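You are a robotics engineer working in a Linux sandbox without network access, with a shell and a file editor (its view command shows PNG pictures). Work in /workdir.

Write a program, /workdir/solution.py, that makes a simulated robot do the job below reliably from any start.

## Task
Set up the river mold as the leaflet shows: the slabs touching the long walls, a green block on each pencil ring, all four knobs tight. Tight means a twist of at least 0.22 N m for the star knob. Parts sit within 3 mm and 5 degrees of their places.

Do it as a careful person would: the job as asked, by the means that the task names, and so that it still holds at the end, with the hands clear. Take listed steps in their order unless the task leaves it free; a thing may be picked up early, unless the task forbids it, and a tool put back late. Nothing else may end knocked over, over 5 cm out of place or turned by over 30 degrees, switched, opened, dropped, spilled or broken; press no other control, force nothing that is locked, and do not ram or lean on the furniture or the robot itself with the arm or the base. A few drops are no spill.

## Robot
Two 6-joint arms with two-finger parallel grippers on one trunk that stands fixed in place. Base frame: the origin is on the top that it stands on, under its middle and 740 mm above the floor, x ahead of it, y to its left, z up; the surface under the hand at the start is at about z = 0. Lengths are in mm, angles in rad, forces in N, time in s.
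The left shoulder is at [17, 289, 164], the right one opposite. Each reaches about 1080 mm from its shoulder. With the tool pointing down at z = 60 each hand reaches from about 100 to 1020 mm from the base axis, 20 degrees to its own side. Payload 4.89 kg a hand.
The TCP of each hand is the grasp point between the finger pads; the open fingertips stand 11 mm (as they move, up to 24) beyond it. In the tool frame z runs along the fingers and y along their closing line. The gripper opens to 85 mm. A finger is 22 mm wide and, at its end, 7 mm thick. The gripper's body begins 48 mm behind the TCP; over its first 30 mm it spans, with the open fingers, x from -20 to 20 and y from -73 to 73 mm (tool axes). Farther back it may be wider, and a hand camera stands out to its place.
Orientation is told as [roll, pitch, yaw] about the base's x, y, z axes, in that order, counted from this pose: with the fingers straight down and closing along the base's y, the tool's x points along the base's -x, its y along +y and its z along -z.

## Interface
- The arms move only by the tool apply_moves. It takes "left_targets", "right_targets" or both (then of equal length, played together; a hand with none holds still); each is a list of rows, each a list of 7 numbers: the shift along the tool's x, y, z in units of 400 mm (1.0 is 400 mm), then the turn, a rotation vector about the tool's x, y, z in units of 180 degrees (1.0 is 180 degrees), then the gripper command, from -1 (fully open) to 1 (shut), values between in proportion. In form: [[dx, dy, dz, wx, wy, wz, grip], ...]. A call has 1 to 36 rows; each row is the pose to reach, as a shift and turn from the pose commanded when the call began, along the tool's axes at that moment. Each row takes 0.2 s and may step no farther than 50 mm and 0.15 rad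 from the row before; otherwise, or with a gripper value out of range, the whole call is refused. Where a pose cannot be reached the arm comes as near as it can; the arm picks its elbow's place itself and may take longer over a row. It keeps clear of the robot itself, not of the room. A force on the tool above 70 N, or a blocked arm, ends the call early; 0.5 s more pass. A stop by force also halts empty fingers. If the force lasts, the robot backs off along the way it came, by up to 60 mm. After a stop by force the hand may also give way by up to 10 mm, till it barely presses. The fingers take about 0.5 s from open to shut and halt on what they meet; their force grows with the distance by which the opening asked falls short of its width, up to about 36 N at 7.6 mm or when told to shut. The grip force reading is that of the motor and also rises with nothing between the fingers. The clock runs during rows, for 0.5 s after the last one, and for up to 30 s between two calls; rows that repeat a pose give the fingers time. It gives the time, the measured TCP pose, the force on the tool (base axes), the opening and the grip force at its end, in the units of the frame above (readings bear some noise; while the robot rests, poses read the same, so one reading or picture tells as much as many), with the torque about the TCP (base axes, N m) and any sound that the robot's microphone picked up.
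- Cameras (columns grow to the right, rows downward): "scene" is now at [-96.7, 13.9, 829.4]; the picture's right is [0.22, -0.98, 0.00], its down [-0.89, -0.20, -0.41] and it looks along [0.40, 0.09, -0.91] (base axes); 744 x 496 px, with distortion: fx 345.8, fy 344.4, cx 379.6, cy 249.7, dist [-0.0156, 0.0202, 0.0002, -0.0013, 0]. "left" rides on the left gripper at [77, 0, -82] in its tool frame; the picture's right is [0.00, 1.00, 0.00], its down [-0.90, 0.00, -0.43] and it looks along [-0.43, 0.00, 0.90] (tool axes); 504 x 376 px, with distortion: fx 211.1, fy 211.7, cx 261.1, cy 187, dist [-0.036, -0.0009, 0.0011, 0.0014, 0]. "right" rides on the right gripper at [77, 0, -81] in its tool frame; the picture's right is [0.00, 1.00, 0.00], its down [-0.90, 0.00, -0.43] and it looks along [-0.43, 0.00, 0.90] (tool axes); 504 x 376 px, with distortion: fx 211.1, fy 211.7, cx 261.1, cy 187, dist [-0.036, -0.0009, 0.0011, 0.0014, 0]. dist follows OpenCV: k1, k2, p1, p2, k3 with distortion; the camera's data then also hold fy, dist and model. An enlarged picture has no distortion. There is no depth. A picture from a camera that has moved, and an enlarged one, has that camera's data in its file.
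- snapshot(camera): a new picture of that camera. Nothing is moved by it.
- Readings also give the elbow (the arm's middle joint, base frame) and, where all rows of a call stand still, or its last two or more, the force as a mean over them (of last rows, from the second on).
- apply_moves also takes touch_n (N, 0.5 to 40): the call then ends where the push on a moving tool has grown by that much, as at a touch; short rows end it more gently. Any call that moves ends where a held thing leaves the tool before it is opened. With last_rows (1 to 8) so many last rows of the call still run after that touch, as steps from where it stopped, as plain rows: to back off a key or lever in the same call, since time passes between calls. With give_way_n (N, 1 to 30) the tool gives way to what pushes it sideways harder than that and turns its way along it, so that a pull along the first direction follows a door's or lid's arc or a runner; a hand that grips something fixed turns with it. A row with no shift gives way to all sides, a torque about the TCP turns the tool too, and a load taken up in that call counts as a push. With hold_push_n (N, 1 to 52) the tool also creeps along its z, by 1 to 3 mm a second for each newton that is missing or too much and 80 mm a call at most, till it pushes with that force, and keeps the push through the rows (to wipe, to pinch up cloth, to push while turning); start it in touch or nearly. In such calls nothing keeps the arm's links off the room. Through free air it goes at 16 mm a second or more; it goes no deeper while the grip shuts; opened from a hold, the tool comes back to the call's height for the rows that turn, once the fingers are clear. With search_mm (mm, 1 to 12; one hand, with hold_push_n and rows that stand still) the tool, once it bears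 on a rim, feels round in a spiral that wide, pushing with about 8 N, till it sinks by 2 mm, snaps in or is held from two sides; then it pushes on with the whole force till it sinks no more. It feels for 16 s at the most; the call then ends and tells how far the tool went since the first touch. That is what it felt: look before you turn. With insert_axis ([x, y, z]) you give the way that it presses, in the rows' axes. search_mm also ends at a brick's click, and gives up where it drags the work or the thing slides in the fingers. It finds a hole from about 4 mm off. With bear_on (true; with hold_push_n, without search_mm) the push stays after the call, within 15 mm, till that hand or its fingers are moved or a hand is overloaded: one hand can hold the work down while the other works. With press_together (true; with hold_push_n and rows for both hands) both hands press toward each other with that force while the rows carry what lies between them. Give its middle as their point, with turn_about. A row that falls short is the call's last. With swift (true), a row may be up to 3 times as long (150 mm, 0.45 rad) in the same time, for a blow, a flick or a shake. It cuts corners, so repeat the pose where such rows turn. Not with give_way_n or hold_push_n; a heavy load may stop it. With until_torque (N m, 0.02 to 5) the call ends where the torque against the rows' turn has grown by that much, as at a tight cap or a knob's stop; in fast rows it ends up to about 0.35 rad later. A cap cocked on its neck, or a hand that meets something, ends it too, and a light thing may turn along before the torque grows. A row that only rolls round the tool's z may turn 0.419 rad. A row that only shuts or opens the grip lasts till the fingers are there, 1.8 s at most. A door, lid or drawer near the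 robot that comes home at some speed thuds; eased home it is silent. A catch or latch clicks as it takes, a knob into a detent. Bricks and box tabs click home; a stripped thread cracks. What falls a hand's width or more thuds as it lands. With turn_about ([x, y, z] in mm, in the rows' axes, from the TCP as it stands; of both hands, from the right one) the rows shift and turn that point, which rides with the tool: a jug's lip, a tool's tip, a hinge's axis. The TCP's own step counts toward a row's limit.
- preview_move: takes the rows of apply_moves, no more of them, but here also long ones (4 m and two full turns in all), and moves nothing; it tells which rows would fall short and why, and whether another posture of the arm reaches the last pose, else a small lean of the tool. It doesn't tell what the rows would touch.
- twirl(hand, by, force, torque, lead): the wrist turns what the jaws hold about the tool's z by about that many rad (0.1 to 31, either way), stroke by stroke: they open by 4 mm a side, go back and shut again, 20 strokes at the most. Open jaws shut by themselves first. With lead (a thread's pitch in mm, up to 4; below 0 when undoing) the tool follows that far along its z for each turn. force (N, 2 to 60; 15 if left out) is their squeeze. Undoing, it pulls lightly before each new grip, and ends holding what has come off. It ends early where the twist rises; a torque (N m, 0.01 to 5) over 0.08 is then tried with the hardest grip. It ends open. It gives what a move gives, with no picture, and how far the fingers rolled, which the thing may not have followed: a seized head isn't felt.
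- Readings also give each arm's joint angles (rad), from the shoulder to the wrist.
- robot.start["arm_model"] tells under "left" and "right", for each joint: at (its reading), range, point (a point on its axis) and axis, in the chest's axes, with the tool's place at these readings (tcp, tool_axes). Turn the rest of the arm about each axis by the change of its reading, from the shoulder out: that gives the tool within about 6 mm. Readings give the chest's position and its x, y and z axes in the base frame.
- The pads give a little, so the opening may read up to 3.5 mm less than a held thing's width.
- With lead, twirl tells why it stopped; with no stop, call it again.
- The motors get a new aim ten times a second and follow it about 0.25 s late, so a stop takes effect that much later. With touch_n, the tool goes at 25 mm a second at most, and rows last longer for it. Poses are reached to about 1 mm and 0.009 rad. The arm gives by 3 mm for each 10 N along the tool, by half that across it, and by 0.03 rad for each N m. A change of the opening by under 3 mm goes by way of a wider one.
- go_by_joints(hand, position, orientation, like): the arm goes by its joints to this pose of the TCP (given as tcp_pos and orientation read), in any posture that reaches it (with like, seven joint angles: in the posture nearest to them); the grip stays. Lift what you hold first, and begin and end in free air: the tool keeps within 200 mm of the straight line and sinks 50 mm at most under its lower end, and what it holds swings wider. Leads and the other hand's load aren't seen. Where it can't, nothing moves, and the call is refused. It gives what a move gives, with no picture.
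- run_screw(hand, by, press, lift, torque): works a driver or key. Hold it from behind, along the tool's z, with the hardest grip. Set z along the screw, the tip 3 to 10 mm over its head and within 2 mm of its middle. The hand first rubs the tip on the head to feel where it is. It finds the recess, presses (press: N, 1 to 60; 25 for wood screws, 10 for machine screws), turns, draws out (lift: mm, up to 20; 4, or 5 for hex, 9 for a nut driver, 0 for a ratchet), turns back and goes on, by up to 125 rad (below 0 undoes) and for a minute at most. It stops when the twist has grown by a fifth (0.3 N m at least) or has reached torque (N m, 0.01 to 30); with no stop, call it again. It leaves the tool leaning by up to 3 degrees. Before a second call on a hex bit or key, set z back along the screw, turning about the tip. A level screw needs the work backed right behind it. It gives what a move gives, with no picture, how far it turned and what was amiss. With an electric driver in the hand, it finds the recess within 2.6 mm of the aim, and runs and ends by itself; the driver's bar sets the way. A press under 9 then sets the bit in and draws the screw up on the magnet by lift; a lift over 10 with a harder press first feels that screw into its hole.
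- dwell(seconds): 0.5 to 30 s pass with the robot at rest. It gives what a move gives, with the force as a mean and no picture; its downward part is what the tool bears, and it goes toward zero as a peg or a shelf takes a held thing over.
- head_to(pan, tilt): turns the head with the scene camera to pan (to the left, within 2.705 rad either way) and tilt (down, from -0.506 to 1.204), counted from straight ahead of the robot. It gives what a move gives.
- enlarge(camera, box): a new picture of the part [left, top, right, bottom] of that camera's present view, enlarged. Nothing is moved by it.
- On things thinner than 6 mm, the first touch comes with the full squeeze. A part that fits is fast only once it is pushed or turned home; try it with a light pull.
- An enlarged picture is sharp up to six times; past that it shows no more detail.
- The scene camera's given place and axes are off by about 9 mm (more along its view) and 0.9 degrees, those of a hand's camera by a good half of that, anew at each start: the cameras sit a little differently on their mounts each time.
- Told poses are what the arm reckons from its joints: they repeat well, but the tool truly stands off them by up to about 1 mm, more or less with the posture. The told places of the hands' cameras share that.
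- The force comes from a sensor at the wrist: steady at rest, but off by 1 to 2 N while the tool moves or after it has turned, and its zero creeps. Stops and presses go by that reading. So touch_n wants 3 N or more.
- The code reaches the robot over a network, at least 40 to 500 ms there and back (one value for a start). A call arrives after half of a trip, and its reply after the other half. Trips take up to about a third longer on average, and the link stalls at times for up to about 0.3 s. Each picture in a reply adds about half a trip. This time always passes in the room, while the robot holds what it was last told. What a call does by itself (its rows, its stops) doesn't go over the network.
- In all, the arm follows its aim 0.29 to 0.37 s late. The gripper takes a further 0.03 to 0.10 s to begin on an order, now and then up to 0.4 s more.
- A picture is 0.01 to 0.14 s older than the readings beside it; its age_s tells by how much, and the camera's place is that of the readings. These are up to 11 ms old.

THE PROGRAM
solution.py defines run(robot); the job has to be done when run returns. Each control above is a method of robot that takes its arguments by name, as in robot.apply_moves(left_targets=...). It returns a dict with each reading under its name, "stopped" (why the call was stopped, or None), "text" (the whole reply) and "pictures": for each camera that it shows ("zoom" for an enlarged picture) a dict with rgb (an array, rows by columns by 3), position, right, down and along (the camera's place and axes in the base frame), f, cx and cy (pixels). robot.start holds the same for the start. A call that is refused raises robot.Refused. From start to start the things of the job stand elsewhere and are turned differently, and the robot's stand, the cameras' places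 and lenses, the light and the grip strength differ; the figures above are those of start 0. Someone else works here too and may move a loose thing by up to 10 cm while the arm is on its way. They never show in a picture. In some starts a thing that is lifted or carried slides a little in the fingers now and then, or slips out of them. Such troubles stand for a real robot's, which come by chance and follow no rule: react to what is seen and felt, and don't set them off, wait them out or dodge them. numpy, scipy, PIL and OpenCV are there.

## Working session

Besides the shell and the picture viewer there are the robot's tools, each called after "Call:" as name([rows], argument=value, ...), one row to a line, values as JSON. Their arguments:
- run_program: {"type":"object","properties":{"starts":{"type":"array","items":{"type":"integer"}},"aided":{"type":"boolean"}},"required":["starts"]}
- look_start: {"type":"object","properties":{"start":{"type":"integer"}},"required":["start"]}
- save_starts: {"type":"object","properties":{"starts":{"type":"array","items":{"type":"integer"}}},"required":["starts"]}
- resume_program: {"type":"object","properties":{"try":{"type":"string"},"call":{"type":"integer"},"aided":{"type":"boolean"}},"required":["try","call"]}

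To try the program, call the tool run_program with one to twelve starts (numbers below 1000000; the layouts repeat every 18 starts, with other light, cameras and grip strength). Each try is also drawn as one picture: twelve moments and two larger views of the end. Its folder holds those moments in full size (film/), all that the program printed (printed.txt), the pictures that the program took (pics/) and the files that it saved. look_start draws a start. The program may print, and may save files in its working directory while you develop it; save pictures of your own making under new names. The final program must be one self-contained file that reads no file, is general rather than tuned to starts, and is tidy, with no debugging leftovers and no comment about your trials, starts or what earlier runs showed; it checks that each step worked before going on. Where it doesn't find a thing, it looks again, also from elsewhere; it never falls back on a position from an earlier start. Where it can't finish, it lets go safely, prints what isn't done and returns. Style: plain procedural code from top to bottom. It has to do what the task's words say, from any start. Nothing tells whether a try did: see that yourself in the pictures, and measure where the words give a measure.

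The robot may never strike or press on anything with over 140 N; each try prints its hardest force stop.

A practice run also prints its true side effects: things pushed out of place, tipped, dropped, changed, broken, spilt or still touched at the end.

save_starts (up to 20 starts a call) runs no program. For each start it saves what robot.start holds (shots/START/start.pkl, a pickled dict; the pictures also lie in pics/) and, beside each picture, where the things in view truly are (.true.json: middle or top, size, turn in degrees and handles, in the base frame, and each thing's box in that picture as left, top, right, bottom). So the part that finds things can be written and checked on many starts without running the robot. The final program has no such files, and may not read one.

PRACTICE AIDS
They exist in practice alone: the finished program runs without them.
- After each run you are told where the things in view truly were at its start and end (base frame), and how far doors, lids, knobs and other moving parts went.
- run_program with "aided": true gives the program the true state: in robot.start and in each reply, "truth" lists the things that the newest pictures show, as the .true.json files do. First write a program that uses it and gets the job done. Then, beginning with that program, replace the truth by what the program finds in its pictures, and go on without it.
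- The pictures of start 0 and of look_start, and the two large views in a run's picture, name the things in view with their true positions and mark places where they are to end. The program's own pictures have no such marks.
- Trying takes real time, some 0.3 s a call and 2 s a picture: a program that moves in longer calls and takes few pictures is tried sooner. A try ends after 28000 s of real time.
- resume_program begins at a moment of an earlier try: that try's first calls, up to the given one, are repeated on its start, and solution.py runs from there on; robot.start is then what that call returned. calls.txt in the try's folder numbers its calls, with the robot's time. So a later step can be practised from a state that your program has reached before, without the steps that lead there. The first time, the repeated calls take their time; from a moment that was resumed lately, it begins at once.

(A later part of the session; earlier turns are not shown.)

```bash
cd /workdir && cat src/c_vision.py src/d_scan.py
```

```text
# ---------------------------------------------------------------- pictures

MOUNT = np.array([[0, 0.90259, 0.43051, -76.9], [1, 0, 0, 0], [0, 0.43051, -0.90259, 82], [0, 0, 0, 1]])


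def camera_frame(shot):
    return shot.told @ frame(job.fix[shot.camera])


def to_pixels(shot, points_in_camera):
    depth = np.maximum(points_in_camera[..., 2:], 1.0)
    return points_in_camera[..., :2] / depth * shot.f + shot.centre


def project(shot, points):
    return to_pixels(shot, transform(inv(camera_frame(shot)), points))


def sample(image, pixels):
    """The nearest pixels' values; beyond the picture, those of its border."""
    return image[np.int32(np.clip(pixels[..., 1] + 0.5, 0, image.shape[0] - 1)),
                 np.int32(np.clip(pixels[..., 0] + 0.5, 0, image.shape[1] - 1))]


def robot_mask(shot):
    """Where the robot itself fills the picture."""
    capsules = MAST[:3] + [link for hand in HANDS for link in arm_links(hand, job.aim[hand][None])[0]]
    centres, radii = spheres(capsules + [(base, base + (0, 0, 40), 70) for base in job.base.values()], 16)
    centres = transform(inv(camera_frame(shot)), centres[0])
    rows, columns = shot.rgb.shape[:2]
    rays = at_height((grid(np.arange(1.5, rows, 4), np.arange(1.5, columns, 4))[:, ::-1] - shot.centre) / shot.f, 1)
    tangent = np.sqrt(np.maximum(norm(centres, axis=1) ** 2 - (radii + 10) ** 2, 1))
    hits = np.float32(rays / norm(rays, axis=1)[:, None]) @ np.float32(centres / tangent[:, None]).T
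    hidden = np.uint8(hits.max(1) > 1).reshape(len(np.arange(1.5, rows, 4)), -1)
    hidden = cv2.resize(cv2.morphologyEx(hidden, cv2.MORPH_CLOSE, np.ones((3, 3))), (columns, rows)) > 0
    for hand in HANDS:
        for box in gripper_boxes(opening(hand))[:-2 if hand == shot.camera else None]:
            hidden |= silhouette(shot, transform(frame(job.aim[hand]), grid(*box.T)), int(shot.f / 60))
    return hidden


def look(camera, at=None, zoom=1.0):
    """A picture without distortion; with at, enlarged about that point."""
    if at is None:
        picture = job.robot.snapshot(camera=camera)["pictures"][camera]
    else:
        lens = job.lens[camera]
        size = np.array(lens["rgb"].shape[1::-1])
        x, y, z = transform(inv(frame(job.aim[camera]) @ MOUNT @ frame(job.fix[camera])), [at])[0]
        middle = np.clip(np.array([x, y]) / z * lens["f"] + (lens["cx"], lens["cy"]),
                         size / zoom / 2, size - size / zoom / 2)
        box = np.r_[middle - size / zoom / 2, middle + size / zoom / 2]
        picture = job.robot.enlarge(camera=camera, box=[int(v) for v in box])["pictures"]["zoom"]
    told = np.eye(4)
    told[:3, :3] = Rotation.from_matrix(np.c_[picture["right"], picture["down"], picture["along"]]).as_matrix()
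    told[:3, 3] = picture["position"]
    f, border = picture["f"], 24
    lens = np.array([[f, 0, picture["cx"]], [0, picture.get("fy", f), picture["cy"]], [0, 0, 1]])
    ideal = np.array([[f, 0, picture["cx"] + border], [0, f, picture["cy"] + border], [0, 0, 1]])
    rows, columns = picture["rgb"].shape[:2]
    u, v = cv2.initUndistortRectifyMap(lens, np.array(picture.get("dist", [0] * 5), float), None, ideal,
                                       (columns + 2 * border, rows + 2 * border), cv2.CV_32F)
    rgb = cv2.remap(np.float32(picture["rgb"]), u, v, cv2.INTER_CUBIC, borderMode=cv2.BORDER_REPLICATE)
    job.pictures += 1
    shot = SimpleNamespace(camera=camera, rgb=np.maximum(rgb, 0), f=f, centre=ideal[:2, 2], told=told,
                           number=job.pictures, mixes={}, colours={})
    if camera in HANDS:  # the camera's place tells the hand's pose more finely than the readings do
        job.aim[camera] = pose_of(told @ inv(MOUNT))
        job.bias[camera] += 0.3 * (measured(camera) - job.aim[camera])[:3]
    shot.seen = (u > 1) & (u < columns - 2) & (v > 1) & (v < rows - 2) & ~robot_mask(shot)
    return shot


def colours(shot):
    """How much each pixel looks like each material (0 to 1), judged against the bench's blue."""
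    def ramp(value, low, high):
        return np.clip((value - low) / (high - low), 0, 1)

    if shot.colours:
        return shot.colours
    logs = np.log(cv2.GaussianBlur(shot.rgb, (0, 0), 0.8) + 8)
    if shot.camera not in job.blue:
        pixels = project(shot, at_height(grid(*np.linspace(*job.bench, 60).T), 0))
        values = sample(logs, pixels)[sample(shot.seen, pixels)]
        warmth = values[:, 0] - values[:, 2]
        job.blue[shot.camera] = np.median(values[warmth < np.percentile(warmth, 15) + 0.08], axis=0)
    red, green, blue = np.moveaxis(logs - job.blue[shot.camera], -1, 0)
    warm, leafy = red - blue, ramp(green - (red + blue) / 2, 0.2, 0.35)
    bench = np.float32(ramp(warm, 0.17, 0.09) * ramp(red, -1.4, -1.1) * ramp(red, 0.5, 0.35) * (1 - leafy))
    weight = bench * shot.seen + np.float32(1e-3)
    light = red - cv2.blur(np.float32(red) * bench * shot.seen, (121, 121)) / cv2.blur(weight, (121, 121))
    pale = (1 - bench) * (0.7 * ramp(light, -1.2, -0.8) + 0.3 * ramp(light, -0.3, 0.2))
    dark = np.maximum(1 - bench, ramp(light, -0.3, -0.5)) * ramp(light, 0.3, 0.0)
    shot.colours.update(bench=bench, green=leafy, wood=ramp(warm, 0.44, 0.58) * (1 - leafy),
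                        white=ramp(warm, 0.58, 0.44) * (1 - leafy) * pale,
                        black=ramp(warm, 0.70, 0.56) * (1 - leafy) * dark,
                        light=ramp(warm, 0.62, 0.5) * (1 - bench) * ramp(red, 0.0, 0.3))
    return shot.colours


def silhouette(shot, points, grow=2):
    mask = np.zeros(shot.rgb.shape[:2], np.uint8)
    points = transform(inv(camera_frame(shot)), points)
    pixels = to_pixels(shot, points[points[:, 2] > 10])
    if len(pixels) > 2:
        hull = cv2.convexHull(np.int32(np.round(pixels)))
        cv2.fillConvexPoly(mask, hull, 1)
        cv2.polylines(mask, [hull], True, 1, 2 * grow)
    return mask > 0


def shadow_of(shot, things, grow=2):
    """The pixels that these things cover."""
    mask = np.zeros(shot.seen.shape, bool)
    for thing in things:
        mask |= silhouette(shot, transform(thing.frame, thing.kind.body), grow)
    return mask


def without(shot, hidden):
    return SimpleNamespace(**{**vars(shot), "seen": shot.seen & ~hidden})


# ---------------------------------------------------------------- finding shapes in pictures

def edge_in_picture(shot, feature, in_camera):
    """The points of an edge that face the camera, their pixels, outward normals and pixels per mm."""
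    facing = ((inv(in_camera)[:3, 3] - feature.points)[:, None] * feature.faces).sum(2) > 0
    shown = facing[:, 0] != facing[:, 1]
    points = feature.points[shown]
    pixels, ahead, outward = (to_pixels(shot, transform(in_camera, points + step))
                              for step in (0, feature.along[shown], feature.outward[shown]))
    normals = (ahead - pixels)[:, ::-1] * (1, -1)
    normals /= np.maximum(norm(normals, axis=1), 1e-9)[:, None]
    normals *= np.sign(((outward - pixels) * normals).sum(1))[:, None]
    return points, pixels, normals, shot.f / np.maximum(transform(in_camera, points)[:, 2:], 40)


def trace_edge(shot, feature, in_camera, reach):
    """Looks for an edge within reach (mm) of where it is expected. Gives the model's points that
    are in view, the pixels found for them, the edge's normals there and which were clear."""
    points, pixels, normals, scale = edge_in_picture(shot, feature, in_camera)
    keep = sample(shot.seen, pixels + 2 * normals) & sample(shot.seen, pixels - 2 * normals)
    points, pixels, normals, wide = points[keep], pixels[keep], normals[keep], np.clip(reach * scale[keep], 1.5, 60)
    if not keep.any():
        return points, pixels, normals, np.zeros(0, bool)
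    steps = np.arange(-wide.max() - 3, wide.max() + 3, 0.5)
    across = pixels[:, None] + steps[:, None] * normals[:, None]
    if feature.mix not in shot.mixes:
        shot.mixes[feature.mix] = cv2.GaussianBlur(shot.rgb @ np.float32(feature.mix), (0, 0), 0.7)
    profile = ndimage.map_coordinates(shot.mixes[feature.mix], [across[..., 1], across[..., 0]],
                                      order=1, mode="nearest")
    slope = 2 * ndimage.gaussian_filter1d(profile, 1.3, axis=1, order=1)
    answer = {"falls": -slope, "rises": slope, "changes": abs(slope),
              "line": -6 * ndimage.gaussian_filter1d(slope, 1.5, axis=1, order=1)}[feature.look]
    peaks = (answer >= np.roll(answer, 1, 1)) & (answer > np.roll(answer, -1, 1)) & (abs(steps) < wide)
    peaks &= sample(shot.seen, across)
    best = np.argmax(answer * peaks * (1 - 0.5 * (steps / wide) ** 2), axis=1)
    rows = np.arange(len(best))
    before, top, after = (answer[rows, (best + k) % len(steps)] for k in (-1, 0, 1))
    offset = steps[best] + 0.25 * np.clip((after - before) / np.maximum(2 * top - before - after, 1e-6), -1, 1)
    return points, pixels + offset[:, None] * normals, normals, peaks[rows, best] & (top > 1.5)


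def fit_edges(shots, edges, in_camera, spread, reaches):
    """Finds the numbers x, each about 0 +- spread, at which in_camera(x, shot) lays the edges onto
    the pictures. Gives x and the share of the edges in view that agree."""
    spread = np.array(spread, float)
    x, unit = np.zeros(len(spread)), np.eye(len(spread))

    def misses(scaled):
        return np.concatenate([((to_pixels(shot, transform(in_camera(scaled * spread, shot), points)) - pixels)
                                * normals).sum(1)[clear] for shot, (points, pixels, normals, clear) in traces])

    for reach in reaches:
        traces = [(shot, [np.concatenate(parts) for parts in zip(*[
            trace_edge(shot, feature, in_camera(x * spread, shot), reach) for feature in edges])]) for shot in shots]
        miss = misses(x)
        if len(miss) < 12:
            return x * spread, 0.0
        slopes = np.array([(misses(x + 1e-3 * step) - miss) / 1e-3 for step in unit])
        for _ in range(6):
            weighted = slopes / (max(0.4, 1.5 * np.percentile(abs(miss), 75)) ** 2 + miss ** 2)
            x = x - np.linalg.solve(weighted @ slopes.T + 9 * unit, weighted @ miss + 9 * x)
            miss = misses(x)
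    allowed = np.concatenate([np.full(trace[3].sum(), max(1.3, shot.f / 250)) for shot, trace in traces])
    return x * spread, (abs(miss) < allowed).sum() / sum(len(trace[3]) for _, trace in traces)


LEVEL = (8, 8, 0.2, 0.001, 0.001, 0.3)  # how far the pose of something that lies flat may be off
ASKEW = (10, 10, 10, 0.3, 0.3, 0.3)  # and of something that leans


def fit_thing(shots, kind, place, spread=LEVEL, reaches=(5, 3, 1.5)):
    """Refines a thing's place by shifting it and turning it about its middle."""
    pivot = shift(*(place @ kind.middle)[:3, 3])
    before, after = {id(shot): inv(camera_frame(shot)) @ pivot for shot in shots}, inv(pivot) @ place
    x, share = fit_edges(shots, kind.edges, lambda x, shot: before[id(shot)] @ frame(x) @ after, spread, reaches)
    return pivot @ frame(x) @ after, share


def search_outline(shot, likeness, feature, places, positions, slack):
    """Shifts each of the places to each of the positions. Gives for each position the place with
    which the colour best fills the silhouette and ends within slack (mm) of it, and a score up to 1."""
    inside, outside = np.float32(likeness * shot.seen), np.float32(np.where(shot.seen, likeness, 0.3))
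    to_camera, centre = inv(camera_frame(shot)), positions.mean(0)
    moves = np.float32((positions - centre) @ to_camera[:3, :3].T)[:, None]
    scores = np.zeros((len(places), len(positions)))
    length, width, _ = np.ptp(feature.points, axis=0)  # the ends of a slender thing get more weight
    for score, place in zip(scores, places):
        in_camera = to_camera @ shift(*centre) @ place
        points, _, normals, scale = edge_in_picture(shot, feature, in_camera)
        weights = np.cumsum(np.where(abs(points[:, 0]) > length / 2 - 1.1, max(length / width / 2, 1), 1))
        some = np.searchsorted(weights, np.linspace(0, weights[-1], 48, endpoint=False))
        points = np.float32(transform(in_camera, points[some]))
        margin = (np.maximum(slack * scale, 1.5) * normals)[some]
        k = np.flatnonzero(sample(inside, to_pixels(shot, moves + points[::6]) - margin[::6]).mean(1) > 0.5)
        pixels = to_pixels(shot, moves[k] + points)
        score[k] = sample(inside, pixels - margin).mean(1) - sample(outside, pixels + margin).mean(1)
    return scores.argmax(0), scores.max(0)


def best_place(shot, patch, kind, lie=np.eye(4), step=3.0):
    """Where a thing that lies in this way explains a patch of the picture best, and a score."""
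    middle = (lie @ kind.middle)[:3, 3]
    cells = at_height(grid(*[np.arange(*span, step) for span in job.bench.T]), 0)
    cells = cells[sample(patch, project(shot, cells + middle))]
    if not len(cells):
        return lie, 0.0
    period = kind.period if abs(lie[2, 2]) > 0.99 else 2 * np.pi
    places = [shift(yaw=yaw) @ lie for yaw in np.arange(0, period + 1e-6, min(14 / kind.length, 0.22))]
    best, scores = search_outline(shot, colours(shot)[kind.colour], kind.edges[0], places, cells, 1.2 * step)
    k = np.argmax(scores)
    return shift(*cells[k]) @ places[best[k]], scores[k]


def judge(shot, kind, place):
    """How much of a thing's silhouette is in view, and how well its colour stops there: all round
    and at both ends (score), or all round and at one end (lenient). An end with no bench behind it passes."""
    points, pixels, normals, scale = edge_in_picture(shot, kind.edges[0], inv(camera_frame(shot)) @ place)
    margin, likeness = (1.2 + 1.5 * scale) * normals, colours(shot)[kind.colour]
    in_view = sample(shot.seen, pixels + margin) & sample(shot.seen, pixels - margin)
    stops = sample(likeness, pixels - margin) - sample(likeness, pixels + margin) > 0.25
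    all_round, ends = stops[in_view].sum() / max(in_view.sum(), 3), []
    for x in (-kind.length / 2, kind.length / 2):
        end, tip = in_view & (kind.round | (abs(points[:, 0] - x) < 1.1)), transform(place, [(x, 0, 0)])
        if gap_to_edge(tip) < 25:
            ends.append(0.7)
        elif end.sum() > 2:
            ends.append(stops[end].mean())
    return SimpleNamespace(in_view=in_view.mean(), ends=len(ends), score=min([all_round] + ends),
                           lenient=min(all_round, max(ends + [0.5] * (2 - len(ends)))))


def find_bench(shot, slack):
    """Finds the blue top from its width and length as far as it is mostly blue."""
    cells = grid(np.arange(-200, 1000, 2.0), np.arange(-800, 1000, 2.0))
    pixels = project(shot, at_height(cells, 0))
    seen = sample(shot.seen, pixels).reshape(600, -1)
    blue = seen & (sample(colours(shot)["bench"], pixels).reshape(600, -1) > 0.5)
    blue = cv2.morphologyEx(np.uint8(blue), cv2.MORPH_OPEN, np.ones((11, 11)))
    xs = np.flatnonzero(blue.sum(1) > 90)
    ys = np.flatnonzero(blue[xs].sum(0) > 30 + 0.3 * seen[xs].sum(0))
    xs = np.flatnonzero(blue[:, ys].sum(1) > 30 + 0.2 * seen[:, ys].sum(1))
    corners = cells.reshape(600, -1, 2)[xs[[0, -1]], ys[[0, -1]]] if len(xs) else np.zeros((2, 2))
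    deeper, wider = corners[1] - corners[0] - BENCH
    if abs(deeper) > slack or not -200 < wider < slack:  # the left arm may hide its left end
        raise Trouble("the bench isn't in full view")
    job.bench = corners[0] + [(0, 0), BENCH]


def find_plate(shot):
    job.plate, score = best_place(shot, colours(shot)["light"] > 0.5, KIT["plate"], step=7.0)
    _, share = fit_thing([shot], KIT["plate"], job.plate, (20, 20, 20, 0.02, 0.02, 0.1), (12, 8, 5))
    if score + share < 1.3:
        raise Trouble("the mold's plate isn't in view")


def find_leaflet(shot):
    """The leaflet leans behind the plate, facing the robot."""
    feet = grid(np.arange(job.plate[0, 3] + 100, job.bench[1, 0] - 100, 3),
                np.arange(job.bench[0, 1] + 200, job.bench[1, 1] - 200, 4), [0])
    yaws = np.arange(-0.3, 0.3, 0.02)
    best, scores = search_outline(shot, colours(shot)["light"], marking(SHEET, 0, 48, "light", "falls"),
                                  [shift(pitch=SHEET_PITCH, yaw=yaw) for yaw in yaws], feet, 5)
    if scores.max() < 0.3:
        raise Trouble("the leaflet isn't in view")
    job.leaflet = shift(*feet[np.argmax(scores)], yaw=yaws[best[np.argmax(scores)]])


def calibrate(hand, height):
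    """Sees the plate from four sides, which tells its place and how the camera sits on the hand."""
    park(OTHER[hand])
    shots = []
    side = 1 if hand == "right" else -1
    for x, y, z, yaw in [(-70, 35, 190, -1.4), (-35, -30, 160, 0), (-70, -35, 190, 1.5), (30, 0, 210, 2.9)]:
        travel(hand, np.r_[job.plate[:2, 3] + (x, side * y), z + height, 0, 0, side * yaw], 85)
        shots.append(look(hand))
    plate, _ = max([best_place(shot, shadow_of(shot, [Part(KIT["plate"], job.plate)]), KIT["plate"], step=7.0)
                    for shot in shots], key=lambda found: found[1])

    def in_camera(x, shot):
        return inv(shot.told @ frame(x[:6])) @ plate @ frame(x[6:])

    x, share = fit_edges(shots, KIT["plate"].edges, in_camera,
                         [5, 5, 5, 0.01, 0.01, 0.01, 20, 20, 0.01, 0.001, 0.001, 0.06], (30, 20, 12, 6, 3, 2))
    if share > 0.7:
        job.fix[hand], job.plate = x[:6], plate @ shift(x[6], x[7], yaw=x[11])
        job.plate_for[hand] = job.plate
    return share > 0.7


def calibrate_scene(shot):
    job.fix["scene"], _ = fit_edges([shot], KIT["plate"].edges, lambda x, _: inv(shot.told @ frame(x)) @ job.plate,
                                    [6, 6, 10, 0.015, 0.015, 0.015], (30, 15, 6, 4))


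# ---------------------------------------------------------------- keeping track of the loose parts

class Part:
    def __init__(self, kind, place):
        self.kind, self.frame = kind, place
        self.seen_in, self.sharpness = 0, 0.0  # the last picture that showed it; pixels per mm behind its frame
        self.doubted = False  # whether the last picture that should have shown it didn't
        self.suspect = False  # whether it may have fallen over
        self.grooves = 0.0  # how surely a long wall's grooves are on the side that its frame says


def upright(part):
    return part.frame[2, 2] > 0.9999


def loose(kind):
    return [part for part in job.loose if part.kind is kind]


def carried():
    return [Part(grip.part.kind, frame(job.aim[hand]) @ inv(grip.frame)) for hand, grip in job.grip.items() if grip]


def missing(kind):
    return COUNTS[kind.name] - sum(part.kind is kind for part in job.loose + job.placed + carried())


def open_bench(shot):
    """The picture without the mold, the leaflet, what the hands hold and all beyond the bench."""
    sheet = transform(job.leaflet @ shift(pitch=SHEET_PITCH), at_height(along_outline(SHEET, 400)[0], 0))
    corners = job.bench.mean(0) + along_outline(rectangle(*np.ptp(job.bench, axis=0)), 400)[0]
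    hidden = silhouette(shot, sheet, 3) | ~silhouette(shot, np.vstack([at_height(corners, z) for z in (0, 45)]))
    for stud in STUDS:
        hidden |= silhouette(shot, transform(job.plate, grid([-4, 4], [-4, 4], [PLATE_TOP, STUD_TOP]) + (*stud, 0)))
    return without(shot, hidden | shadow_of(shot, [Part(KIT["plate"], job.plate)] + job.placed + carried()))


def groove_contrast(shot, place):
    """How much darker a long wall's top is where its grooves should be than across from them."""
    spots = grid([x + step for x in (-GROOVE_X, GROOVE_X) for step in (-3, 0, 3)], [6.5, 7.5], [44])
    grooves, across = (project(shot, transform(place, spots * (1, side, 1))) for side in (-1, 1))
    darker = np.log((sample(shot.rgb[..., 0], across) + 20) / (sample(shot.rgb[..., 0], grooves) + 20))
    return (darker * (sample(shot.seen, grooves) & sample(shot.seen, across))).mean()


def note(shot, part, place):
    """Takes over the place at which a picture shows a part, unless a much closer picture gave it."""
    sharpness = shot.f / apart(place, shot.told)
    part.seen_in, part.doubted = shot.number, False
    if sharpness < 0.7 * part.sharpness and apart(place, part.frame) < 5:
        return
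    part.frame, part.sharpness = place, sharpness
    if part.kind.name == "long wall" and upright(part) and sharpness > 0.6:
        part.grooves += sharpness ** 2 * groove_contrast(shot, place)
        if part.grooves < 0:
            part.frame, part.grooves = place @ shift(yaw=np.pi), -part.grooves


def follow(shot, part):
    """Refines a known part's place; forgets the part where the picture shows bare bench instead."""
    shot = without(shot, shadow_of(shot, [other for other in job.loose if other is not part and not other.doubted]))
    in_view = judge(shot, part.kind, part.frame).in_view
    if in_view < 0.3:
        return
    place, share = fit_thing([shot], part.kind, part.frame)
    verdict = judge(shot, part.kind, place)
    if share + verdict.lenient > 1.15 and verdict.lenient > 0.35:
        note(shot, part, place)
        return
    part.doubted = True
    covered = shadow_of(shot, [part], 1) & shot.seen
    if in_view > 0.6 and colours(shot)["bench"][covered].sum() > 0.8 * covered.sum():
        job.loose.remove(part)


def discover(shot, kind, fallen):
    """The places of the parts of this kind, upright or fallen, that the picture shows and that aren't known."""
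    shot = without(shot, shadow_of(shot, [part for part in job.loose if not part.doubted]))
    likely = ndimage.binary_fill_holes(colours(shot)[kind.colour] * shot.seen > 0.5)
    patches, _ = ndimage.label(ndimage.binary_opening(likely))
    lies, spread, in_view, ends = (kind.lies, ASKEW, 0.5, 1) if fallen else (kind.lies[:1], LEVEL, 0.65, 2)
    for label in np.flatnonzero(np.bincount(patches.ravel())[1:] > 1.2 * kind.length) + 1:
        for _ in range(4):
            place, score = max([best_place(shot, (patches == label) & shot.seen, kind, lie) for lie in lies],
                               key=lambda found: found[1])
            if score < 0.4:
                break
            place, share = fit_thing([shot], kind, place, spread, (8, 5, 3, 1.5))
            verdict = judge(shot, kind, place)
            if share + verdict.score < 1.35 or verdict.score < 0.5 or verdict.in_view < in_view or verdict.ends < ends:
                break
            yield place
            shot = without(shot, shadow_of(shot, [Part(kind, place)]))


def scan(shot):
    """Brings the list of loose parts up to date with a picture."""
    shot = open_bench(shot)
    for part in list(job.loose):
        follow(shot, part)
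    for fallen, kind in product([False] + [True] * (job.upset and shot.camera in HANDS), map(KIT.get, COUNTS)):
        if not missing(kind) and (fallen or not any(part.doubted for part in loose(kind))):
            continue
        for place in discover(shot, kind, fallen):
            unseen = [part for part in loose(kind) if part.seen_in != shot.number and not fallen]
            moved = [part for part in unseen if part.doubted and apart(part.frame, place) < 120]
            if moved or unseen and not missing(kind):
                job.loose.remove(min(moved or unseen, key=lambda part: apart(part.frame, place)))
            if missing(kind):
                job.loose.append(Part(kind, place))
                job.loose[-1].suspect = job.upset
                note(shot, job.loose[-1], place)


def survey(camera):
    shot = look(camera)
    scan(shot)
    return shot


def nearer_hand(spot):
    return "left" if spot[1] > job.plate[1, 3] + 120 else "right"


def whim(count):
    """Random costs that grow with each setback, so that what failed isn't just repeated."""
    return job.setbacks * job.chance.uniform(0, 1, count)


def viewpoint(hand, spot, distance, yaw):
    """A pose from which the hand's camera sees the spot, as steeply and as near to yaw as may be,
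    and how unhandy it is."""
    turn, slant, more = grid(np.arange(-6, 6) * np.pi / 6, [-0.3, 0, 0.35, 0.7, 1.0], [0, -40, 60]).T
    hands = shift(*spot, pitch=slant, yaw=yaw + turn) @ shift(77 - 0.35 * (distance + more), 0, distance + more - 82)
    poses = pose_of(hands)
    sight = np.linspace(np.tile(spot, (len(poses), 1)), (hands @ MOUNT)[:, :3, 3], 12, axis=1)
    in_the_way = MAST + arm_links(hand, poses)[0][:5] + arm_links(OTHER[hand], PARK[OTHER[hand]][None])[0]
    good = (clearance(hand, poses, 85, obstacles()) > 10) & (gap_to_capsules(sight, 0, in_the_way) > 25)
    costs = np.where(good & (poses[:, 2] > 75), 3 * abs(slant) + abs(turn) + abs(more) / 50, np.inf)
    costs += whim(len(costs))
    return poses[np.argmin(costs)], costs.min()


def view(spot, distance, yaw, hands=HANDS, take=survey):
    """A close picture of a spot, or None where no hand's camera gets there."""
    options = {hand: viewpoint(hand, spot, distance, yaw) for hand in hands}
    hand = min(hands, key=lambda hand: options[hand][1] + 4 * (hand != nearer_hand(spot)))
    if options[hand][1] == np.inf:
        return None
    park(OTHER[hand])
    try:
        travel(hand, options[hand][0], 85)
    except Trouble:
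        return None
    return take(hand)


def examine(part):
    """Finds from three sides how a part lies that may have fallen over; forgets it if it isn't there."""
    kind, middle = part.kind, (part.frame @ part.kind.middle)[:3, 3]
    yaw = wrap(np.arctan2(part.frame[1, 0], part.frame[0, 0]), np.pi)
    shots = [view(middle, 160 + kind.length / 3, yaw + turn, take=look) for turn in (-1.57, 0, 1.57)]
    job.loose.remove(part)
    others = [other for other in job.loose if not other.doubted]
    shots, fits = [without(open_bench(shot), shadow_of(shot, others)) for shot in shots if shot], []
    for shot, lie in product(shots, kind.lies):
        guess, score = best_place(shot, shadow_of(shot, [part], 5), kind, lie)
        pivot = shift(*(guess @ kind.middle)[:3, 3])
        turns = np.arange(4 if kind.round else 1) * np.pi / 2 if score > 0.25 else []
        for turn, (spread, bonus) in product(turns, [(LEVEL, 0.12), (ASKEW, 0)]):
            place = pivot @ shift(yaw=turn) @ inv(pivot) @ guess
            place, share = fit_thing(shots, kind, place, spread, (12, 8, 5, 3, 1.5))
            afloat = max(0, transform(place, kind.body)[:, 2].min() - 2)
            score = np.mean([judge(other, kind, place).score for other in shots])
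            fits.append((share + score + bonus - 0.03 * afloat, place))
    quality, part.frame = max(fits, key=lambda fit: fit[0], default=(0, None))
    if quality > 1.2:
        part.suspect, part.doubted, part.grooves = False, False, 0.0
        job.loose.append(part)


def search(kinds):
    """Looks closely wherever the bench hasn't been seen bare, until all parts of these kinds are known."""
    axes = [np.arange(low + 25, high - 25, 5) for low, high in job.bench.T]
    cells = at_height(grid(*axes), 0)
    feet = [(base * (1, 1, 0), base, 100) for base in job.base.values()] + [((0, 0, 0), (-60, 0, 0), 65)]
    for yaw in (0, 1.5, -1.5):
        doubt = 0.4 * (gap_to_leaflet(cells[:, None], 10) > 0) * (gap_to_capsules(cells[:, None], 0, feet) > 0)
        shots = [survey(hand) for hand in HANDS]
        for _ in range(10):
            for shot in filter(None, shots + [survey("scene")]):
                pixels, shot = project(shot, cells), without(open_bench(shot), shadow_of(shot, job.loose, 3))
                seen = sample(shot.seen, pixels) & (doubt > 0)
                doubt[seen] = sample(colours(shot)["bench"], pixels[seen]) < 0.5
            if not any(map(missing, kinds)):
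                return
            blind = (doubt * (gap_to_things(cells[:, None], obstacles()) > 12)).reshape(len(axes[0]), -1)
            shares = (cv2.GaussianBlur(blind, (0, 0), 4) + 3 * cv2.GaussianBlur(blind, (0, 0), 14)).ravel()
            if shares.max() < 0.1:
                break
            spot = cells[np.argmax(shares)]
            doubt[norm(cells - spot, axis=1) < 60] = 0
            shots = [view(spot, 280, yaw)]
        job.upset = True
```

```bash
cd /workdir && cat src/e_begin.py src/f_pick.py; cat tools/dev.py tools/x2.py tools/ed.py; cat ev pr
```

```text
def begin(robot):
    start = robot.start
    vars(job).clear()
    vars(job).update(
        robot=robot, reply=start, lens=start["pictures"], pictures=0, loose=[], placed=[], blue={}, plate_for={},
        fix={camera: np.zeros(6) for camera in HANDS + ("scene",)}, grip=dict.fromkeys(HANDS), rings=[], upset=False,
        bias={hand: np.zeros(3) for hand in HANDS}, gap=dict.fromkeys(HANDS, 85.0), setbacks=0,
        bumps={hand: [] for hand in HANDS},
        base={hand: np.add(start["arm_model"][hand]["point"][0], start["chest position"]) for hand in HANDS})
    job.chance = np.random.default_rng(0)
    job.aim = {hand: measured(hand) for hand in HANDS}
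    job.bench = np.array([job.base["right"][:2], job.base["left"][:2] + (400, 0)])  # until it is seen


def overview(slack):
    """Finds the bench, the plate and the leaflet with the head camera, turning the head if need be."""
    for pan, tilt in [(0.2, 1.12), (0, 1.2), (0.45, 1.0), (-0.2, 1.0)]:
        shot = look("scene")
        try:
            find_bench(shot, slack)
            if not job.plate_for:
                find_plate(shot)
            find_leaflet(shot)
            return shot
        except Trouble as trouble:
            print(f"Setback: {trouble}")
        job.reply = job.robot.head_to(pan=pan, tilt=tilt)
        job.blue.clear()
    raise Trouble("the bench with the mold's plate can't be found")


def get_bearings():
    for hand in HANDS:
        straight(hand, raised(job.aim[hand], max(0, 320 - job.aim[hand][2])))
        straight(hand, raised(PARK[hand], 20), rest=2)
    shot = overview(70)
    for hand in ("right", "left"):
        if not any(calibrate(hand, height) for height in (0, 35, 70)):
            raise Trouble(f"the {hand} camera doesn't make out the plate")
    calibrate_scene(shot)
    park("left")
    overview(25)


# ---------------------------------------------------------------- picking up

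PAD = 11.0  # from a finger's tip and sides to the middle of what it holds
CLOSE_UP_ERROR = 0.5  # how much too far ahead a hand's camera places what is right under the fingers


def grips(kind, lie, awkward):
    """The ways to hold a part that lies like this, in sets of one width and opening: the hand's frames
    in the part's frame and how unhandy each is. The awkward ones are narrow, shallow or far off its middle."""
    turns, pitches, offsets, bite = [0], np.arange(-3, 8 if kind.round else 6) * 0.15, [0], kind.bite
    if lie[2, 2] < 0.5 and kind.round:  # steeply, so that the wrist can turn it over
        pitches, offsets, bite = [-0.62, 0.95], [lie[0, 2] * (19 - kind.height / 2)], 26
    elif lie[2, 2] < 0.5:  # off its middle, so that the other hand can take it over
        offsets = np.array([-32, 32] + [-55, 55] * awkward) - kind.waist
    elif kind.round:
        turns = np.arange(0, 6.2, LOBE) if kind.period else np.arange(0, 3.1, 0.26)
    else:
        offsets = [0] + [-20, 20] * (not kind.waist) + [-79, -45, 45] * awkward
    turn, flip, pitch = grid(turns, [0, np.pi], pitches).T
    rim = along_outline(kind.outline, 600)[0]
    skin = transform(lie, np.vstack([at_height(rim, z) for z in np.linspace(0, kind.height, 3)]))
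    for offset, play, less in grid(offsets, [10, 6][:1 + awkward], [0, 5][:1 + awkward]):
        x = kind.waist + offset
        if abs(x) + 5 > kind.length / 2:
            continue
        across = skin[abs(skin[:, 0] - x) < PAD, 1]
        z = less + np.maximum(skin[:, 2].max() - bite + PAD, PAD * (np.cos(pitch) + abs(np.sin(pitch))) + 3)
        frames = (inv(lie) @ shift(yaw=turn) @ shift(x, (across.min() + across.max()) / 2, z, 0, pitch, flip)
                  @ shift(z=finger_reach(np.ptp(across)) - PAD))
        slant = np.arccos(np.clip(frames[:, 2, 2], -1, 1)) if kind.round else abs(pitch)
        costs = 6 * slant + abs(pitch) + 2 * (pitch < 0)
        yield frames, costs + abs(offset) / 10 + less + 10 - play, np.ptp(across), np.ptp(across) + play


def backed_off(poses, height):
    """Poses lifted a little and then drawn back along the fingers until they are that much higher."""
    up = frame(poses)[..., :3, 2]
    return raised(poses, 12) + np.concatenate([up * (height - 12) / up[..., 2:], 0 * up], -1)


def placing_pose(grip, place, maps):
    """The handiest pose that puts a gripped part at this place and lets go of it, or None."""
    kind = grip.part.kind
    step = 0.13 if kind.round else 2 * np.pi if kind.name == "long wall" else kind.period
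    poses = pose_of(place @ shift(yaw=np.arange(0, 6.2, step)) @ grip.frame)
    room = np.min([clearance(grip.hand, raised(poses, up), grip.width + 6, maps) for up in (0, 50, 100)], axis=0)
    best = np.argmax(np.minimum(room, 6) - abs(poses[:, 5]) - 100 * (room < 1))
    return poses[best] if room[best] >= 1 else None


def possible_grips(parts, hands, awkward):
    """The grips for which there is room at these parts, the handiest first."""
    options = []
    for part in parts:
        kind, maps, near = part.kind, obstacles(part), nearer_hand(part.frame[:3, 3])
        ways = [way for lie in kind.lies if (part.frame @ inv(lie))[2, 2] > 0.65 for way in grips(kind, lie, awkward)]
        for (frames, costs, width, gap), hand in product(ways, hands):
            poses = pose_of(part.frame @ frames)
            room = clearance(hand, poses, gap, maps)
            for up in (12, 40):
                k = np.flatnonzero(room > 2)
                if len(k):
                    room[k] = np.minimum(room[k], clearance(hand, backed_off(poses[k], kind.bite + up), gap, maps))
            twist = abs(wrap(poses[:, 5] - (job.aim[hand][5] if len(hands) == 1 else 0)))
            total = costs + 4 * (hand != near) + 0.5 * twist - 0.4 * np.minimum(room, 9) + whim(len(costs))
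            options += [SimpleNamespace(part=part, hand=hand, frame=frames[k], width=width, gap=gap, cost=total[k],
                                        final=False) for k in np.flatnonzero(room > 2)]
    return sorted(options, key=lambda grip: grip.cost)


def choose_grip(parts, target, hands=HANDS):
    """The handiest grip on one of the parts, or None. It is final if it can also put the part at its target."""
    fallback = []
    for awkward in (False, True):
        options = possible_grips(parts, hands, awkward)
        for grip in [grip for grip in options if upright(grip.part) and abs(grip.frame[0, 3]) < 42][:30]:
            if target is not None:
                place = job.plate_for[grip.hand] @ target
                grip.final = placing_pose(grip, place, obstacles(grip.part)) is not None
            if grip.final:
                return grip
        fallback += options[:1]
    return fallback[0] if fallback else None


def check_hold(grip, shot, slack):
    """Makes sure by sight that the load hasn't slid far in the fingers."""
    kind = grip.part.kind
    edges, least = list(kind.edges), 0.2 if kind.colour == "black" else 0.5
    if kind.colour == "white":  # what is behind it may be as white
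        edges[0], least = SimpleNamespace(**{**vars(edges[0]), "look": "changes"}), 0
    pads, held = inv(camera_frame(shot)) @ frame(job.aim[grip.hand]) @ shift(z=-12), shift(z=12) @ inv(grip.frame)
    (x, _, z, _, pitch, _), share = fit_edges([shot], edges, lambda slide, _: pads @ frame(slide) @ held,
                                              (3, 0.5, 4, 0.005, 0.07, 0.005), (8, 6, 4, 3, 2, 1.5))
    ahead = x + 0.9 * z * kind.round  # a small part is seen at a slant
    if share < least / slack or max(abs(ahead) / 3, abs(z) / 8, abs(pitch) / 0.1) > slack:
        raise Trouble(f"the {kind.name} has slid in the fingers")


def expect(part, shot):
    if shot and (part.doubted or part not in job.loose):
        if part in job.loose:
            job.loose.remove(part)
        raise Trouble(f"the {part.kind.name} isn't where it was")


def pick_up(grip):
    """Lines the fingers up over the part by sight, grips it and lifts it off the bench."""
    part, hand, name, height = grip.part, grip.hand, grip.part.kind.name, grip.part.kind.bite + 12
    park(OTHER[hand])
    travel(hand, backed_off(pose_of(part.frame @ grip.frame), height), grip.gap)
    for _ in range(3):
        expect(part, survey(hand))
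        pose = pose_of(part.frame @ grip.frame)
        above = backed_off(pose, height)
        if norm((above - job.aim[hand])[:3]) < 1.5:
            break
        travel(hand, above)
    straight(hand, raised(pose, 12), pose, step=5, rest=2, touch_n=8)
    if job.aim[hand][2] > pose[2] + 3:
        part.suspect = True
        raise Trouble(f"the fingers met something on their way to the {name}")
    set_gap(hand, 0)
    width = opening(hand)
    if abs(width - grip.width) > 3:
        set_gap(hand, max(grip.gap, width + 6))
        part.suspect = True
        raise Trouble(f"the fingers shut to {width} mm, which isn't the {name}'s width")
    look(hand)
    miss = pose_of(inv(frame(pose)) @ frame(job.aim[hand])) * (1, 0, 1, 0, 1, 0)  # the fingers undo the rest
    grip.frame, job.grip[hand] = grip.frame @ frame(miss) @ shift(x=CLOSE_UP_ERROR), grip
    job.loose.remove(part)
    if not straight(hand, raised(pose, 12), above, step=12) or not holds(hand):
        raise Trouble(f"the {name} didn't come up with the hand")


def read_grooves(wall, hand):
    """Makes sure of the side that a long wall's grooves are on."""
    for x in (-100, 100):
        if wall.grooves < 0.2:
            expect(wall, view(transform(wall.frame, [(x, 0, 44)])[0], 150, job.aim[hand][5], [hand]))
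    if wall.grooves < 0.2:
        raise Trouble("the long wall's grooves can't be made out")


def fetch(kind, target):
    """Picks up a part of this kind or, where the fingers have no room, what lies nearest to one."""
    if missing(kind):
        search([kind])
    for part in [part for part in loose(kind) if part.suspect]:
        examine(part)
    if not loose(kind):
        raise Trouble(f"no {kind.name} is to be found")
    grip = choose_grip(loose(kind), target)
    if not grip:
        wanted = KDTree(np.vstack([transform(part.frame, kind.body) for part in loose(kind)]))
        near = [part for part in job.loose if wanted.query(transform(part.frame, part.kind.body))[0].min() < 25]
        target, grip = None, choose_grip(near, None)
    if grip:
        part, hand = grip.part, grip.hand
        part.sharpness, yaw = 0.0, pose_of(part.frame @ grip.frame)[5]
        expect(part, view((part.frame @ part.kind.middle)[:3, 3], 190 + part.kind.length / 5, yaw, [hand]))
        if part.kind.name == "long wall" and upright(part):
            read_grooves(part, hand)
        grip = choose_grip([part], target, [hand])
    if not grip:
        raise Trouble(f"no room to grip a {kind.name}")
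    pick_up(grip)
    return grip


# ---------------------------------------------------------------- putting down for a better grip

def lower(hand, pose, force, beyond=8):
    """Goes down towards the pose until something bears the hand; tells how far above the pose that is."""
    straight(hand, raised(pose, -beyond), step=5, touch_n=force)
    if job.grip[hand] and not holds(hand):
        raise Trouble(f"the {job.grip[hand].part.kind.name} slipped out of the fingers")
    return job.aim[hand][2] - pose[2]


def let_go(grip, place, parts):
    set_gap(grip.hand, grip.width + 6)
    job.grip[grip.hand], grip.part.frame = None, place
    parts.append(grip.part)


def bare_place(grip):
    """A free and handy place on the bench for the load, as nearly upright as the grip allows."""
    kind, hand, maps = grip.part.kind, grip.hand, obstacles()
    x, y, yaw = grid(*[np.arange(low + 60, high - 60, 18) for low, high in job.bench.T], np.arange(0, 6.2, 0.39)).T
    handy = job.plate[:2, 3] + (40, 290 if hand == "left" else -290) + job.chance.uniform(-60, 60, 2)
    for lie in kind.lies[(kind.lies @ grip.frame)[:, 2, 2] > 0.45]:
        places = shift(x, y, yaw=yaw) @ lie
        poses, points = pose_of(places @ grip.frame), transform(places, kind.body[::2]) * (1, 1, 0)
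        room = np.min([gap_to_things(points, maps), gap_to_leaflet(points, 20), gap_to_edge(points) - 20], axis=0)
        twist = abs(abs(poses[:, 5]) - 1.6 * (lie[2, 2] < 0.5))  # a lying part may be needed from its other end
        costs = norm(poses[:, :2] - handy, axis=1) / 15 + 3 * twist - np.minimum(room, 35)
        order = np.argsort(costs + 1000 * (room < 8))[:np.count_nonzero(room >= 8)]
        ways = poses, raised(poses, 45), backed_off(poses, 60)
        for good in np.array_split(order, 100):
            for way in ways:
                good = good[clearance(hand, way[good], grip.gap, maps) > 4] if len(good) else good
            if len(good):
                return places[good[0]]
    raise Trouble(f"no free place for the {kind.name}")


def put_down(grip):
    part, hand = grip.part, grip.hand
    park(OTHER[hand])
    survey("scene")
    place = bare_place(grip)
    pose = pose_of(place @ grip.frame)
    travel(hand, raised(pose, 28 + part.kind.length / 10))
    look(hand)
    if lower(hand, pose, 6 if part.kind.round else 12, 3) > part.kind.bite + 3:
        raise Trouble(f"something is in the way of the {part.kind.name}")
    let_go(grip, place, job.loose)
    part.suspect = not upright(part)
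    straight(hand, raised(job.aim[hand], 12), backed_off(pose, 60), step=15, rest=2)


def meeting(grip, held):
    """The poses of the giving and of the taking hand at which a part can pass from one grip to the other."""
    giver, taker, maps = grip.hand, OTHER[grip.hand], obstacles()
    x, y, z, roll, yaw = grid([-60, 40], np.arange(-350, 351, 100), [110, 170], np.arange(1, 8, 2) * np.pi / 4,
                              np.arange(12) * np.pi / 6).T
    places = shift(job.plate[0, 3] + x, job.plate[1, 3] + y, z, roll, 0, yaw) @ inv(grip.part.kind.middle)
    gives, takes = places @ grip.frame, places @ held
    spread = (gives - takes)[:, 1, 2] * (1 if giver == "left" else -1)
    good = (gives[:, 2, 2] > 0.45) & (takes[:, 2, 2] > 0.45) & (spread > 0.9)
    gives, takes = pose_of(gives[good]), pose_of(takes[good])
    for k in np.argsort(norm(gives[:, :3] - job.aim[giver][:3], axis=1) + gives[:, 2] - 300 * spread[good]):
        give, take = gives[k], takes[k]
        gaps = [gaps_round(giver, give[None], 85, maps, grip, PARK[taker])]
        for hand, pose, other in (giver, give, take), (taker, take, give):
            way = drawn_back(pose, np.linspace(0, 140, 8))
            gaps += [clearance(hand, way, 85, maps), gaps_round(hand, way[-1:], 85, maps, None, other)]
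        if min(gap.min() for gap in gaps) > 15:
            return give, take
    raise Trouble(f"no room to pass the {grip.part.kind.name} to the other hand")


def drawn_back(pose, by=140):
    return pose_of(frame(pose) @ shift(z=by))


def hand_over(grip):
    """Passes a long part that had fallen over to the other hand, which holds it a quarter turn more upright."""
    kind, giver, taker = grip.part.kind, grip.hand, OTHER[grip.hand]
    fingers = KDTree(transform(grip.frame, gripper_points(grip.width + 16)))
    ways = [(cost, held, width) for frames, costs, width, _ in grips(kind, kind.lies[int(grip.frame[2, 2] < -0.5)], True)
            for held, cost in zip(frames, costs)
            if fingers.query(transform(held, gripper_points(width + 25)))[0].min() > 12]
    if not ways:
        raise Trouble(f"no room for the other hand on the {kind.name}")
    _, held, width = min(ways, key=lambda way: way[0] - way[1][0, 0] * grip.frame[0, 0])
    give, take = meeting(grip, held)
    travel(giver, give)
    check_hold(grip, look(giver), 3)
    travel(taker, drawn_back(take), min(width + 25, 85))
    look(taker)
    if straight(taker, drawn_back(take, 50)) and straight(taker, take, step=5, touch_n=10):
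        set_gap(taker, 0)
    if abs(opening(taker) - width) > 4:
        set_gap(taker, min(width + 25, 85))
        straight(taker, drawn_back(take), step=20)
        raise Trouble(f"the other hand didn't get hold of the {kind.name}")
    set_gap(giver, grip.width + 16)
    job.grip = {giver: None, taker: grip}
    grip.hand, grip.frame, grip.width, grip.gap = taker, held, width, width + 10
    straight(giver, drawn_back(give), step=20, rest=2)






# ---- development hooks
import pickle, time, copy, traceback
np.set_printoptions(suppress=True, precision=2, linewidth=200)
LOG = []; DEV = SimpleNamespace(tag='', truth=[], calls=0, depth=0)
def _by(): return [f.name for f in traceback.extract_stack() if f.name in globals() and f.name not in ('run', 'play', 'straight', '_by', 'look', 'f', 'survey')]
class Rec:
    def __init__(s, r): s.r = r; s.start = r.start; s.Refused = r.Refused
    def __getattr__(s, n):
        def f(**k):
            r = getattr(s.r, n)(**k); DEV.calls += 1
            if 'truth' in r: DEV.truth = r['truth']
            extra = [l for l in r['text'].split('\n') if not l.startswith(('left_', 'right_', 'chest', 'head', 'clock', 'taken', 'left joints', 'right joints'))]
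            extra = ' | '.join(extra).replace("the force on the tool changed by as much as was asked; the commanded pose now lies on the row's line, as far along as the tool got", 'TOUCH')
            if n not in ('snapshot', 'enlarge'):
                h = k.get('hand') or ('left' if 'left_targets' in k else 'right')
                print('   %s%d t=%s %s %s' % ('[' if extra else '.', DEV.calls, r.get('clock'), h[0], '>'.join(_by()[-2:])), pp(r[h + '_tcp_pos'] + r[h + '_orientation']).round(1), 'F', r[h + '_wrist_force'], 'T', r[h + '_torque'], 'w', r[h + '_grip_width'], extra[:400])
            return r
        return f
def _plain(x):
    if isinstance(x, Part): return SimpleNamespace(part=True, **{k: (v.name if k == 'kind' else _plain(v)) for k, v in vars(x).items()})
    if isinstance(x, list): return [_plain(v) for v in x]
    if isinstance(x, dict): return {k: _plain(v) for k, v in x.items() if k not in ('robot', 'lens', 'pictures_', 'truth')}
    if isinstance(x, SimpleNamespace): return SimpleNamespace(**_plain(vars(x)))
    return copy.deepcopy(x)
def state():
    return _plain(vars(job) | {'reply': {k: v for k, v in job.reply.items() if k != 'pictures'}})
_look = look
def look(camera, *a, **k):
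    aim = job.aim[camera].copy() if camera in HANDS else None
    s = _look(camera, *a, **k)
    c = copy.copy(s); c.rgb = np.uint8(np.clip(s.rgb + .5, 0, 255)); c.mixes = {}; c.colours = {}
    drift = None if aim is None else difference(aim, job.aim[camera])
    print('   .%d look#%d' % (DEV.calls, len(LOG)), camera, '>'.join(_by()[-2:]), '' if aim is None else pp(drift))
    LOG.append(dict(shot=c, job=state(), truth=DEV.truth, tag=DEV.tag, call=DEV.calls, by=_by(), drift=drift))
    return s
def pp(T):
    p = pose_of(T) if np.ndim(T) == 2 else np.array(T); return np.r_[p[:3], np.degrees(p[3:])]
_pick_up = pick_up
def pick_up(grip):
    DEV.tag = grip.part.kind.name
    print('PICK', DEV.tag, grip.hand, pp(grip.part.frame), 'grip', pp(grip.frame), 'gap', round(grip.gap, 1), 'final', grip.final, 'grooves', round(grip.part.grooves, 2), 'loose', len(job.loose), 't', job.reply['clock'])
    return _pick_up(grip)
import sys
def _watch(name, show):
    """Prints some of a function's local values when it ends."""
    f = globals()[name]
    def g(*a, **k):
        box = {}
        def prof(fr, ev, arg):
            if ev == 'call' and fr.f_code is f.__code__: box['f'] = fr; sys.setprofile(None)
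        sys.setprofile(prof)
        try: return f(*a, **k)
        finally:
            sys.setprofile(None)
            try: print(name.upper(), *eval(show, {**globals(), **box['f'].f_locals}))
            except Exception as e: print(name.upper(), '?', repr(e))
    globals()[name] = g
_watch('check_hold', "(kind.name, np.round([x, z, np.degrees(pitch), ahead, share], 2))")
_watch('plate_error', "((seen - plate)[:2, 3], round(share, 2))")
_watch('insert', "(kind.name, round(height, 1))")
_watch('feel_top', "(part.kind.name, round(height, 1))")
_watch('push_slab', "(met, pp(inv(place) @ slab.frame), round(share, 2))")
_watch('install', "(name, (part.frame - place)[:2, 3], round(share, 2) if name == 'block' else '')")
_watch('examine', "(kind.name, round(quality, 2), pp(part.frame @ kind.middle), sorted([round(f[0], 2) for f in fits])[-6:])")
_watch('put_down', "(part.kind.name, pp(place), pp(pose))")
def resume(path, index):
    """Takes the state logged with a picture."""
    e = pickle.load(open(path, 'rb'))[index]
    def back(x):
        if getattr(x, 'part', None) is True:
            p = Part(KIT[x.kind], x.frame); vars(p).update({k: v for k, v in vars(x).items() if k not in ('kind', 'part')}); return p
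        if isinstance(x, SimpleNamespace): return SimpleNamespace(**back(vars(x)))
        if isinstance(x, list): return [back(v) for v in x]
        if isinstance(x, dict): return {k: back(v) for k, v in x.items()}
        return x
    vars(job).update(back(e['job'])); DEV.calls = e['call']
_run = run
def run(robot):
    import sys
    t0 = time.time(); c0 = time.process_time(); out = sys.stdout; sys.stdout = open('log.txt', 'w', buffering=1)
    try: _run(Rec(robot))
    except BaseException: traceback.print_exc(file=sys.stdout, limit=-5)
    finally:
        pickle.dump(LOG, open('log.pkl', 'wb'))
        print('real', round(time.time() - t0), 'cpu', round(time.process_time() - c0), 'pictures', len(LOG))
        sys.stdout.close(); sys.stdout = out; print(''.join(l[:160].rstrip() + '\n' for i, l in enumerate(open('log.txt').readlines()[::-1]) if i < 2 or l.startswith('Setback'))[:400])
# recovery test: tips the first part of each kind over on purpose
TIPPED = set(); _install = install
def install(grip, target):
    name, h = grip.part.kind.name, grip.hand
    if name in TIPPED or name in ('slab', 'bar'): 
        if grip.part.kind.round: put_down(grip); return
        return _install(grip, target)
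    TIPPED.add(name); print('TIP', name)
    pose = pose_of(bare_place(grip) @ grip.frame)
    if grip.part.kind.round:
        pose[2] = 45; pose[3:5] = 1.2, 0
        travel(h, np.r_[pose[:2], 120, 0, 0, pose[5]])
        for yaw, z in product(np.arange(-1.5, 4.7, .3), (45, 60, 80)):
            pose[5] = wrap(yaw); pose[2] = z
            if gaps_round(h, pose[None], 60, obstacles(), grip, PARK[OTHER[h]]).min() > 8: break
        travel(h, pose)
    else:
        for roll, up in product((.95, -.95), (20, 35, 50)):
            p = raised(pose_of(frame(pose) @ shift(z=-26) @ shift(roll=roll) @ shift(z=26)), up)
            if gaps_round(h, p[None], 60, obstacles(), grip, PARK[OTHER[h]]).min() > 5: break
        travel(h, p)
    set_gap(h, grip.width + 30); straight(h, drawn_back(job.aim[h], 70)); job.grip[h] = None
    raise Trouble('tipped on purpose')
_steps = steps
def steps():
    all = list(_steps())
    yield from all[:4]
    yield 'block', shift(70, 53, 38)
    yield 'knob', shift(70, 85, 83)
_choose = choose_grip
def choose_grip(parts, target, hands=HANDS):
    return _choose([p for p in parts if not upright(p)] or parts, target, hands) if target is not None else _choose(parts, target, hands)
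def sub(p,old,new,n=1):
    p='/workdir/'+p; s=open(p).read(); assert s.count(old)==n,(p,s.count(old),old); open(p,'w').write(s.replace(old,new))
def put(p,name,new):
    """replace top-level def by name"""
    import re
    p='/workdir/'+p; s=open(p).read(); a=s.index('def '+name+'('); m=re.search(r'\n\n+(?=\S)|\n*\Z',s[a:]); open(p,'w').write(s[:a]+new.strip('\n')+s[a+m.start():])
#!/bin/sh
# ./ev RUN : short list of events
./pr $1 "^(PICK|Setback|EXAMINE|PUT_DOWN|TIP|INSERT|Stopped|Trace${2:+|$2})|leant" 400 | sed -E 's/ grooves.*//; s/ \[np.float.*//; s/([0-9])\.[0-9]*( |\])/\1\2/g; s/ -0 / 0 /g; s/^(PUT_DOWN [a-z ]*\[[^]]*\]).*/\1/; s/\[ /[/g; s/ \]/]/g' | uniq -c | sed 's/^ *1 //' | cut -c1-150
#!/bin/sh
# ./pr RUN [pattern] : events of a run's log
for d in /workdir/runs/$1*; do echo "== $d"; grep -E "${2:-^[A-Za-z]|^   \[}" $d/log.txt | grep -v '^left_\|^right_\|^chest\|^head\|^clock' | sed 's/  */ /g; s/; the commanded pose is now the measured one//; s/stopped in row \([0-9]*\) ([a-z]* hand):/r\1/' | cut -c1-${3:-300}; done
```

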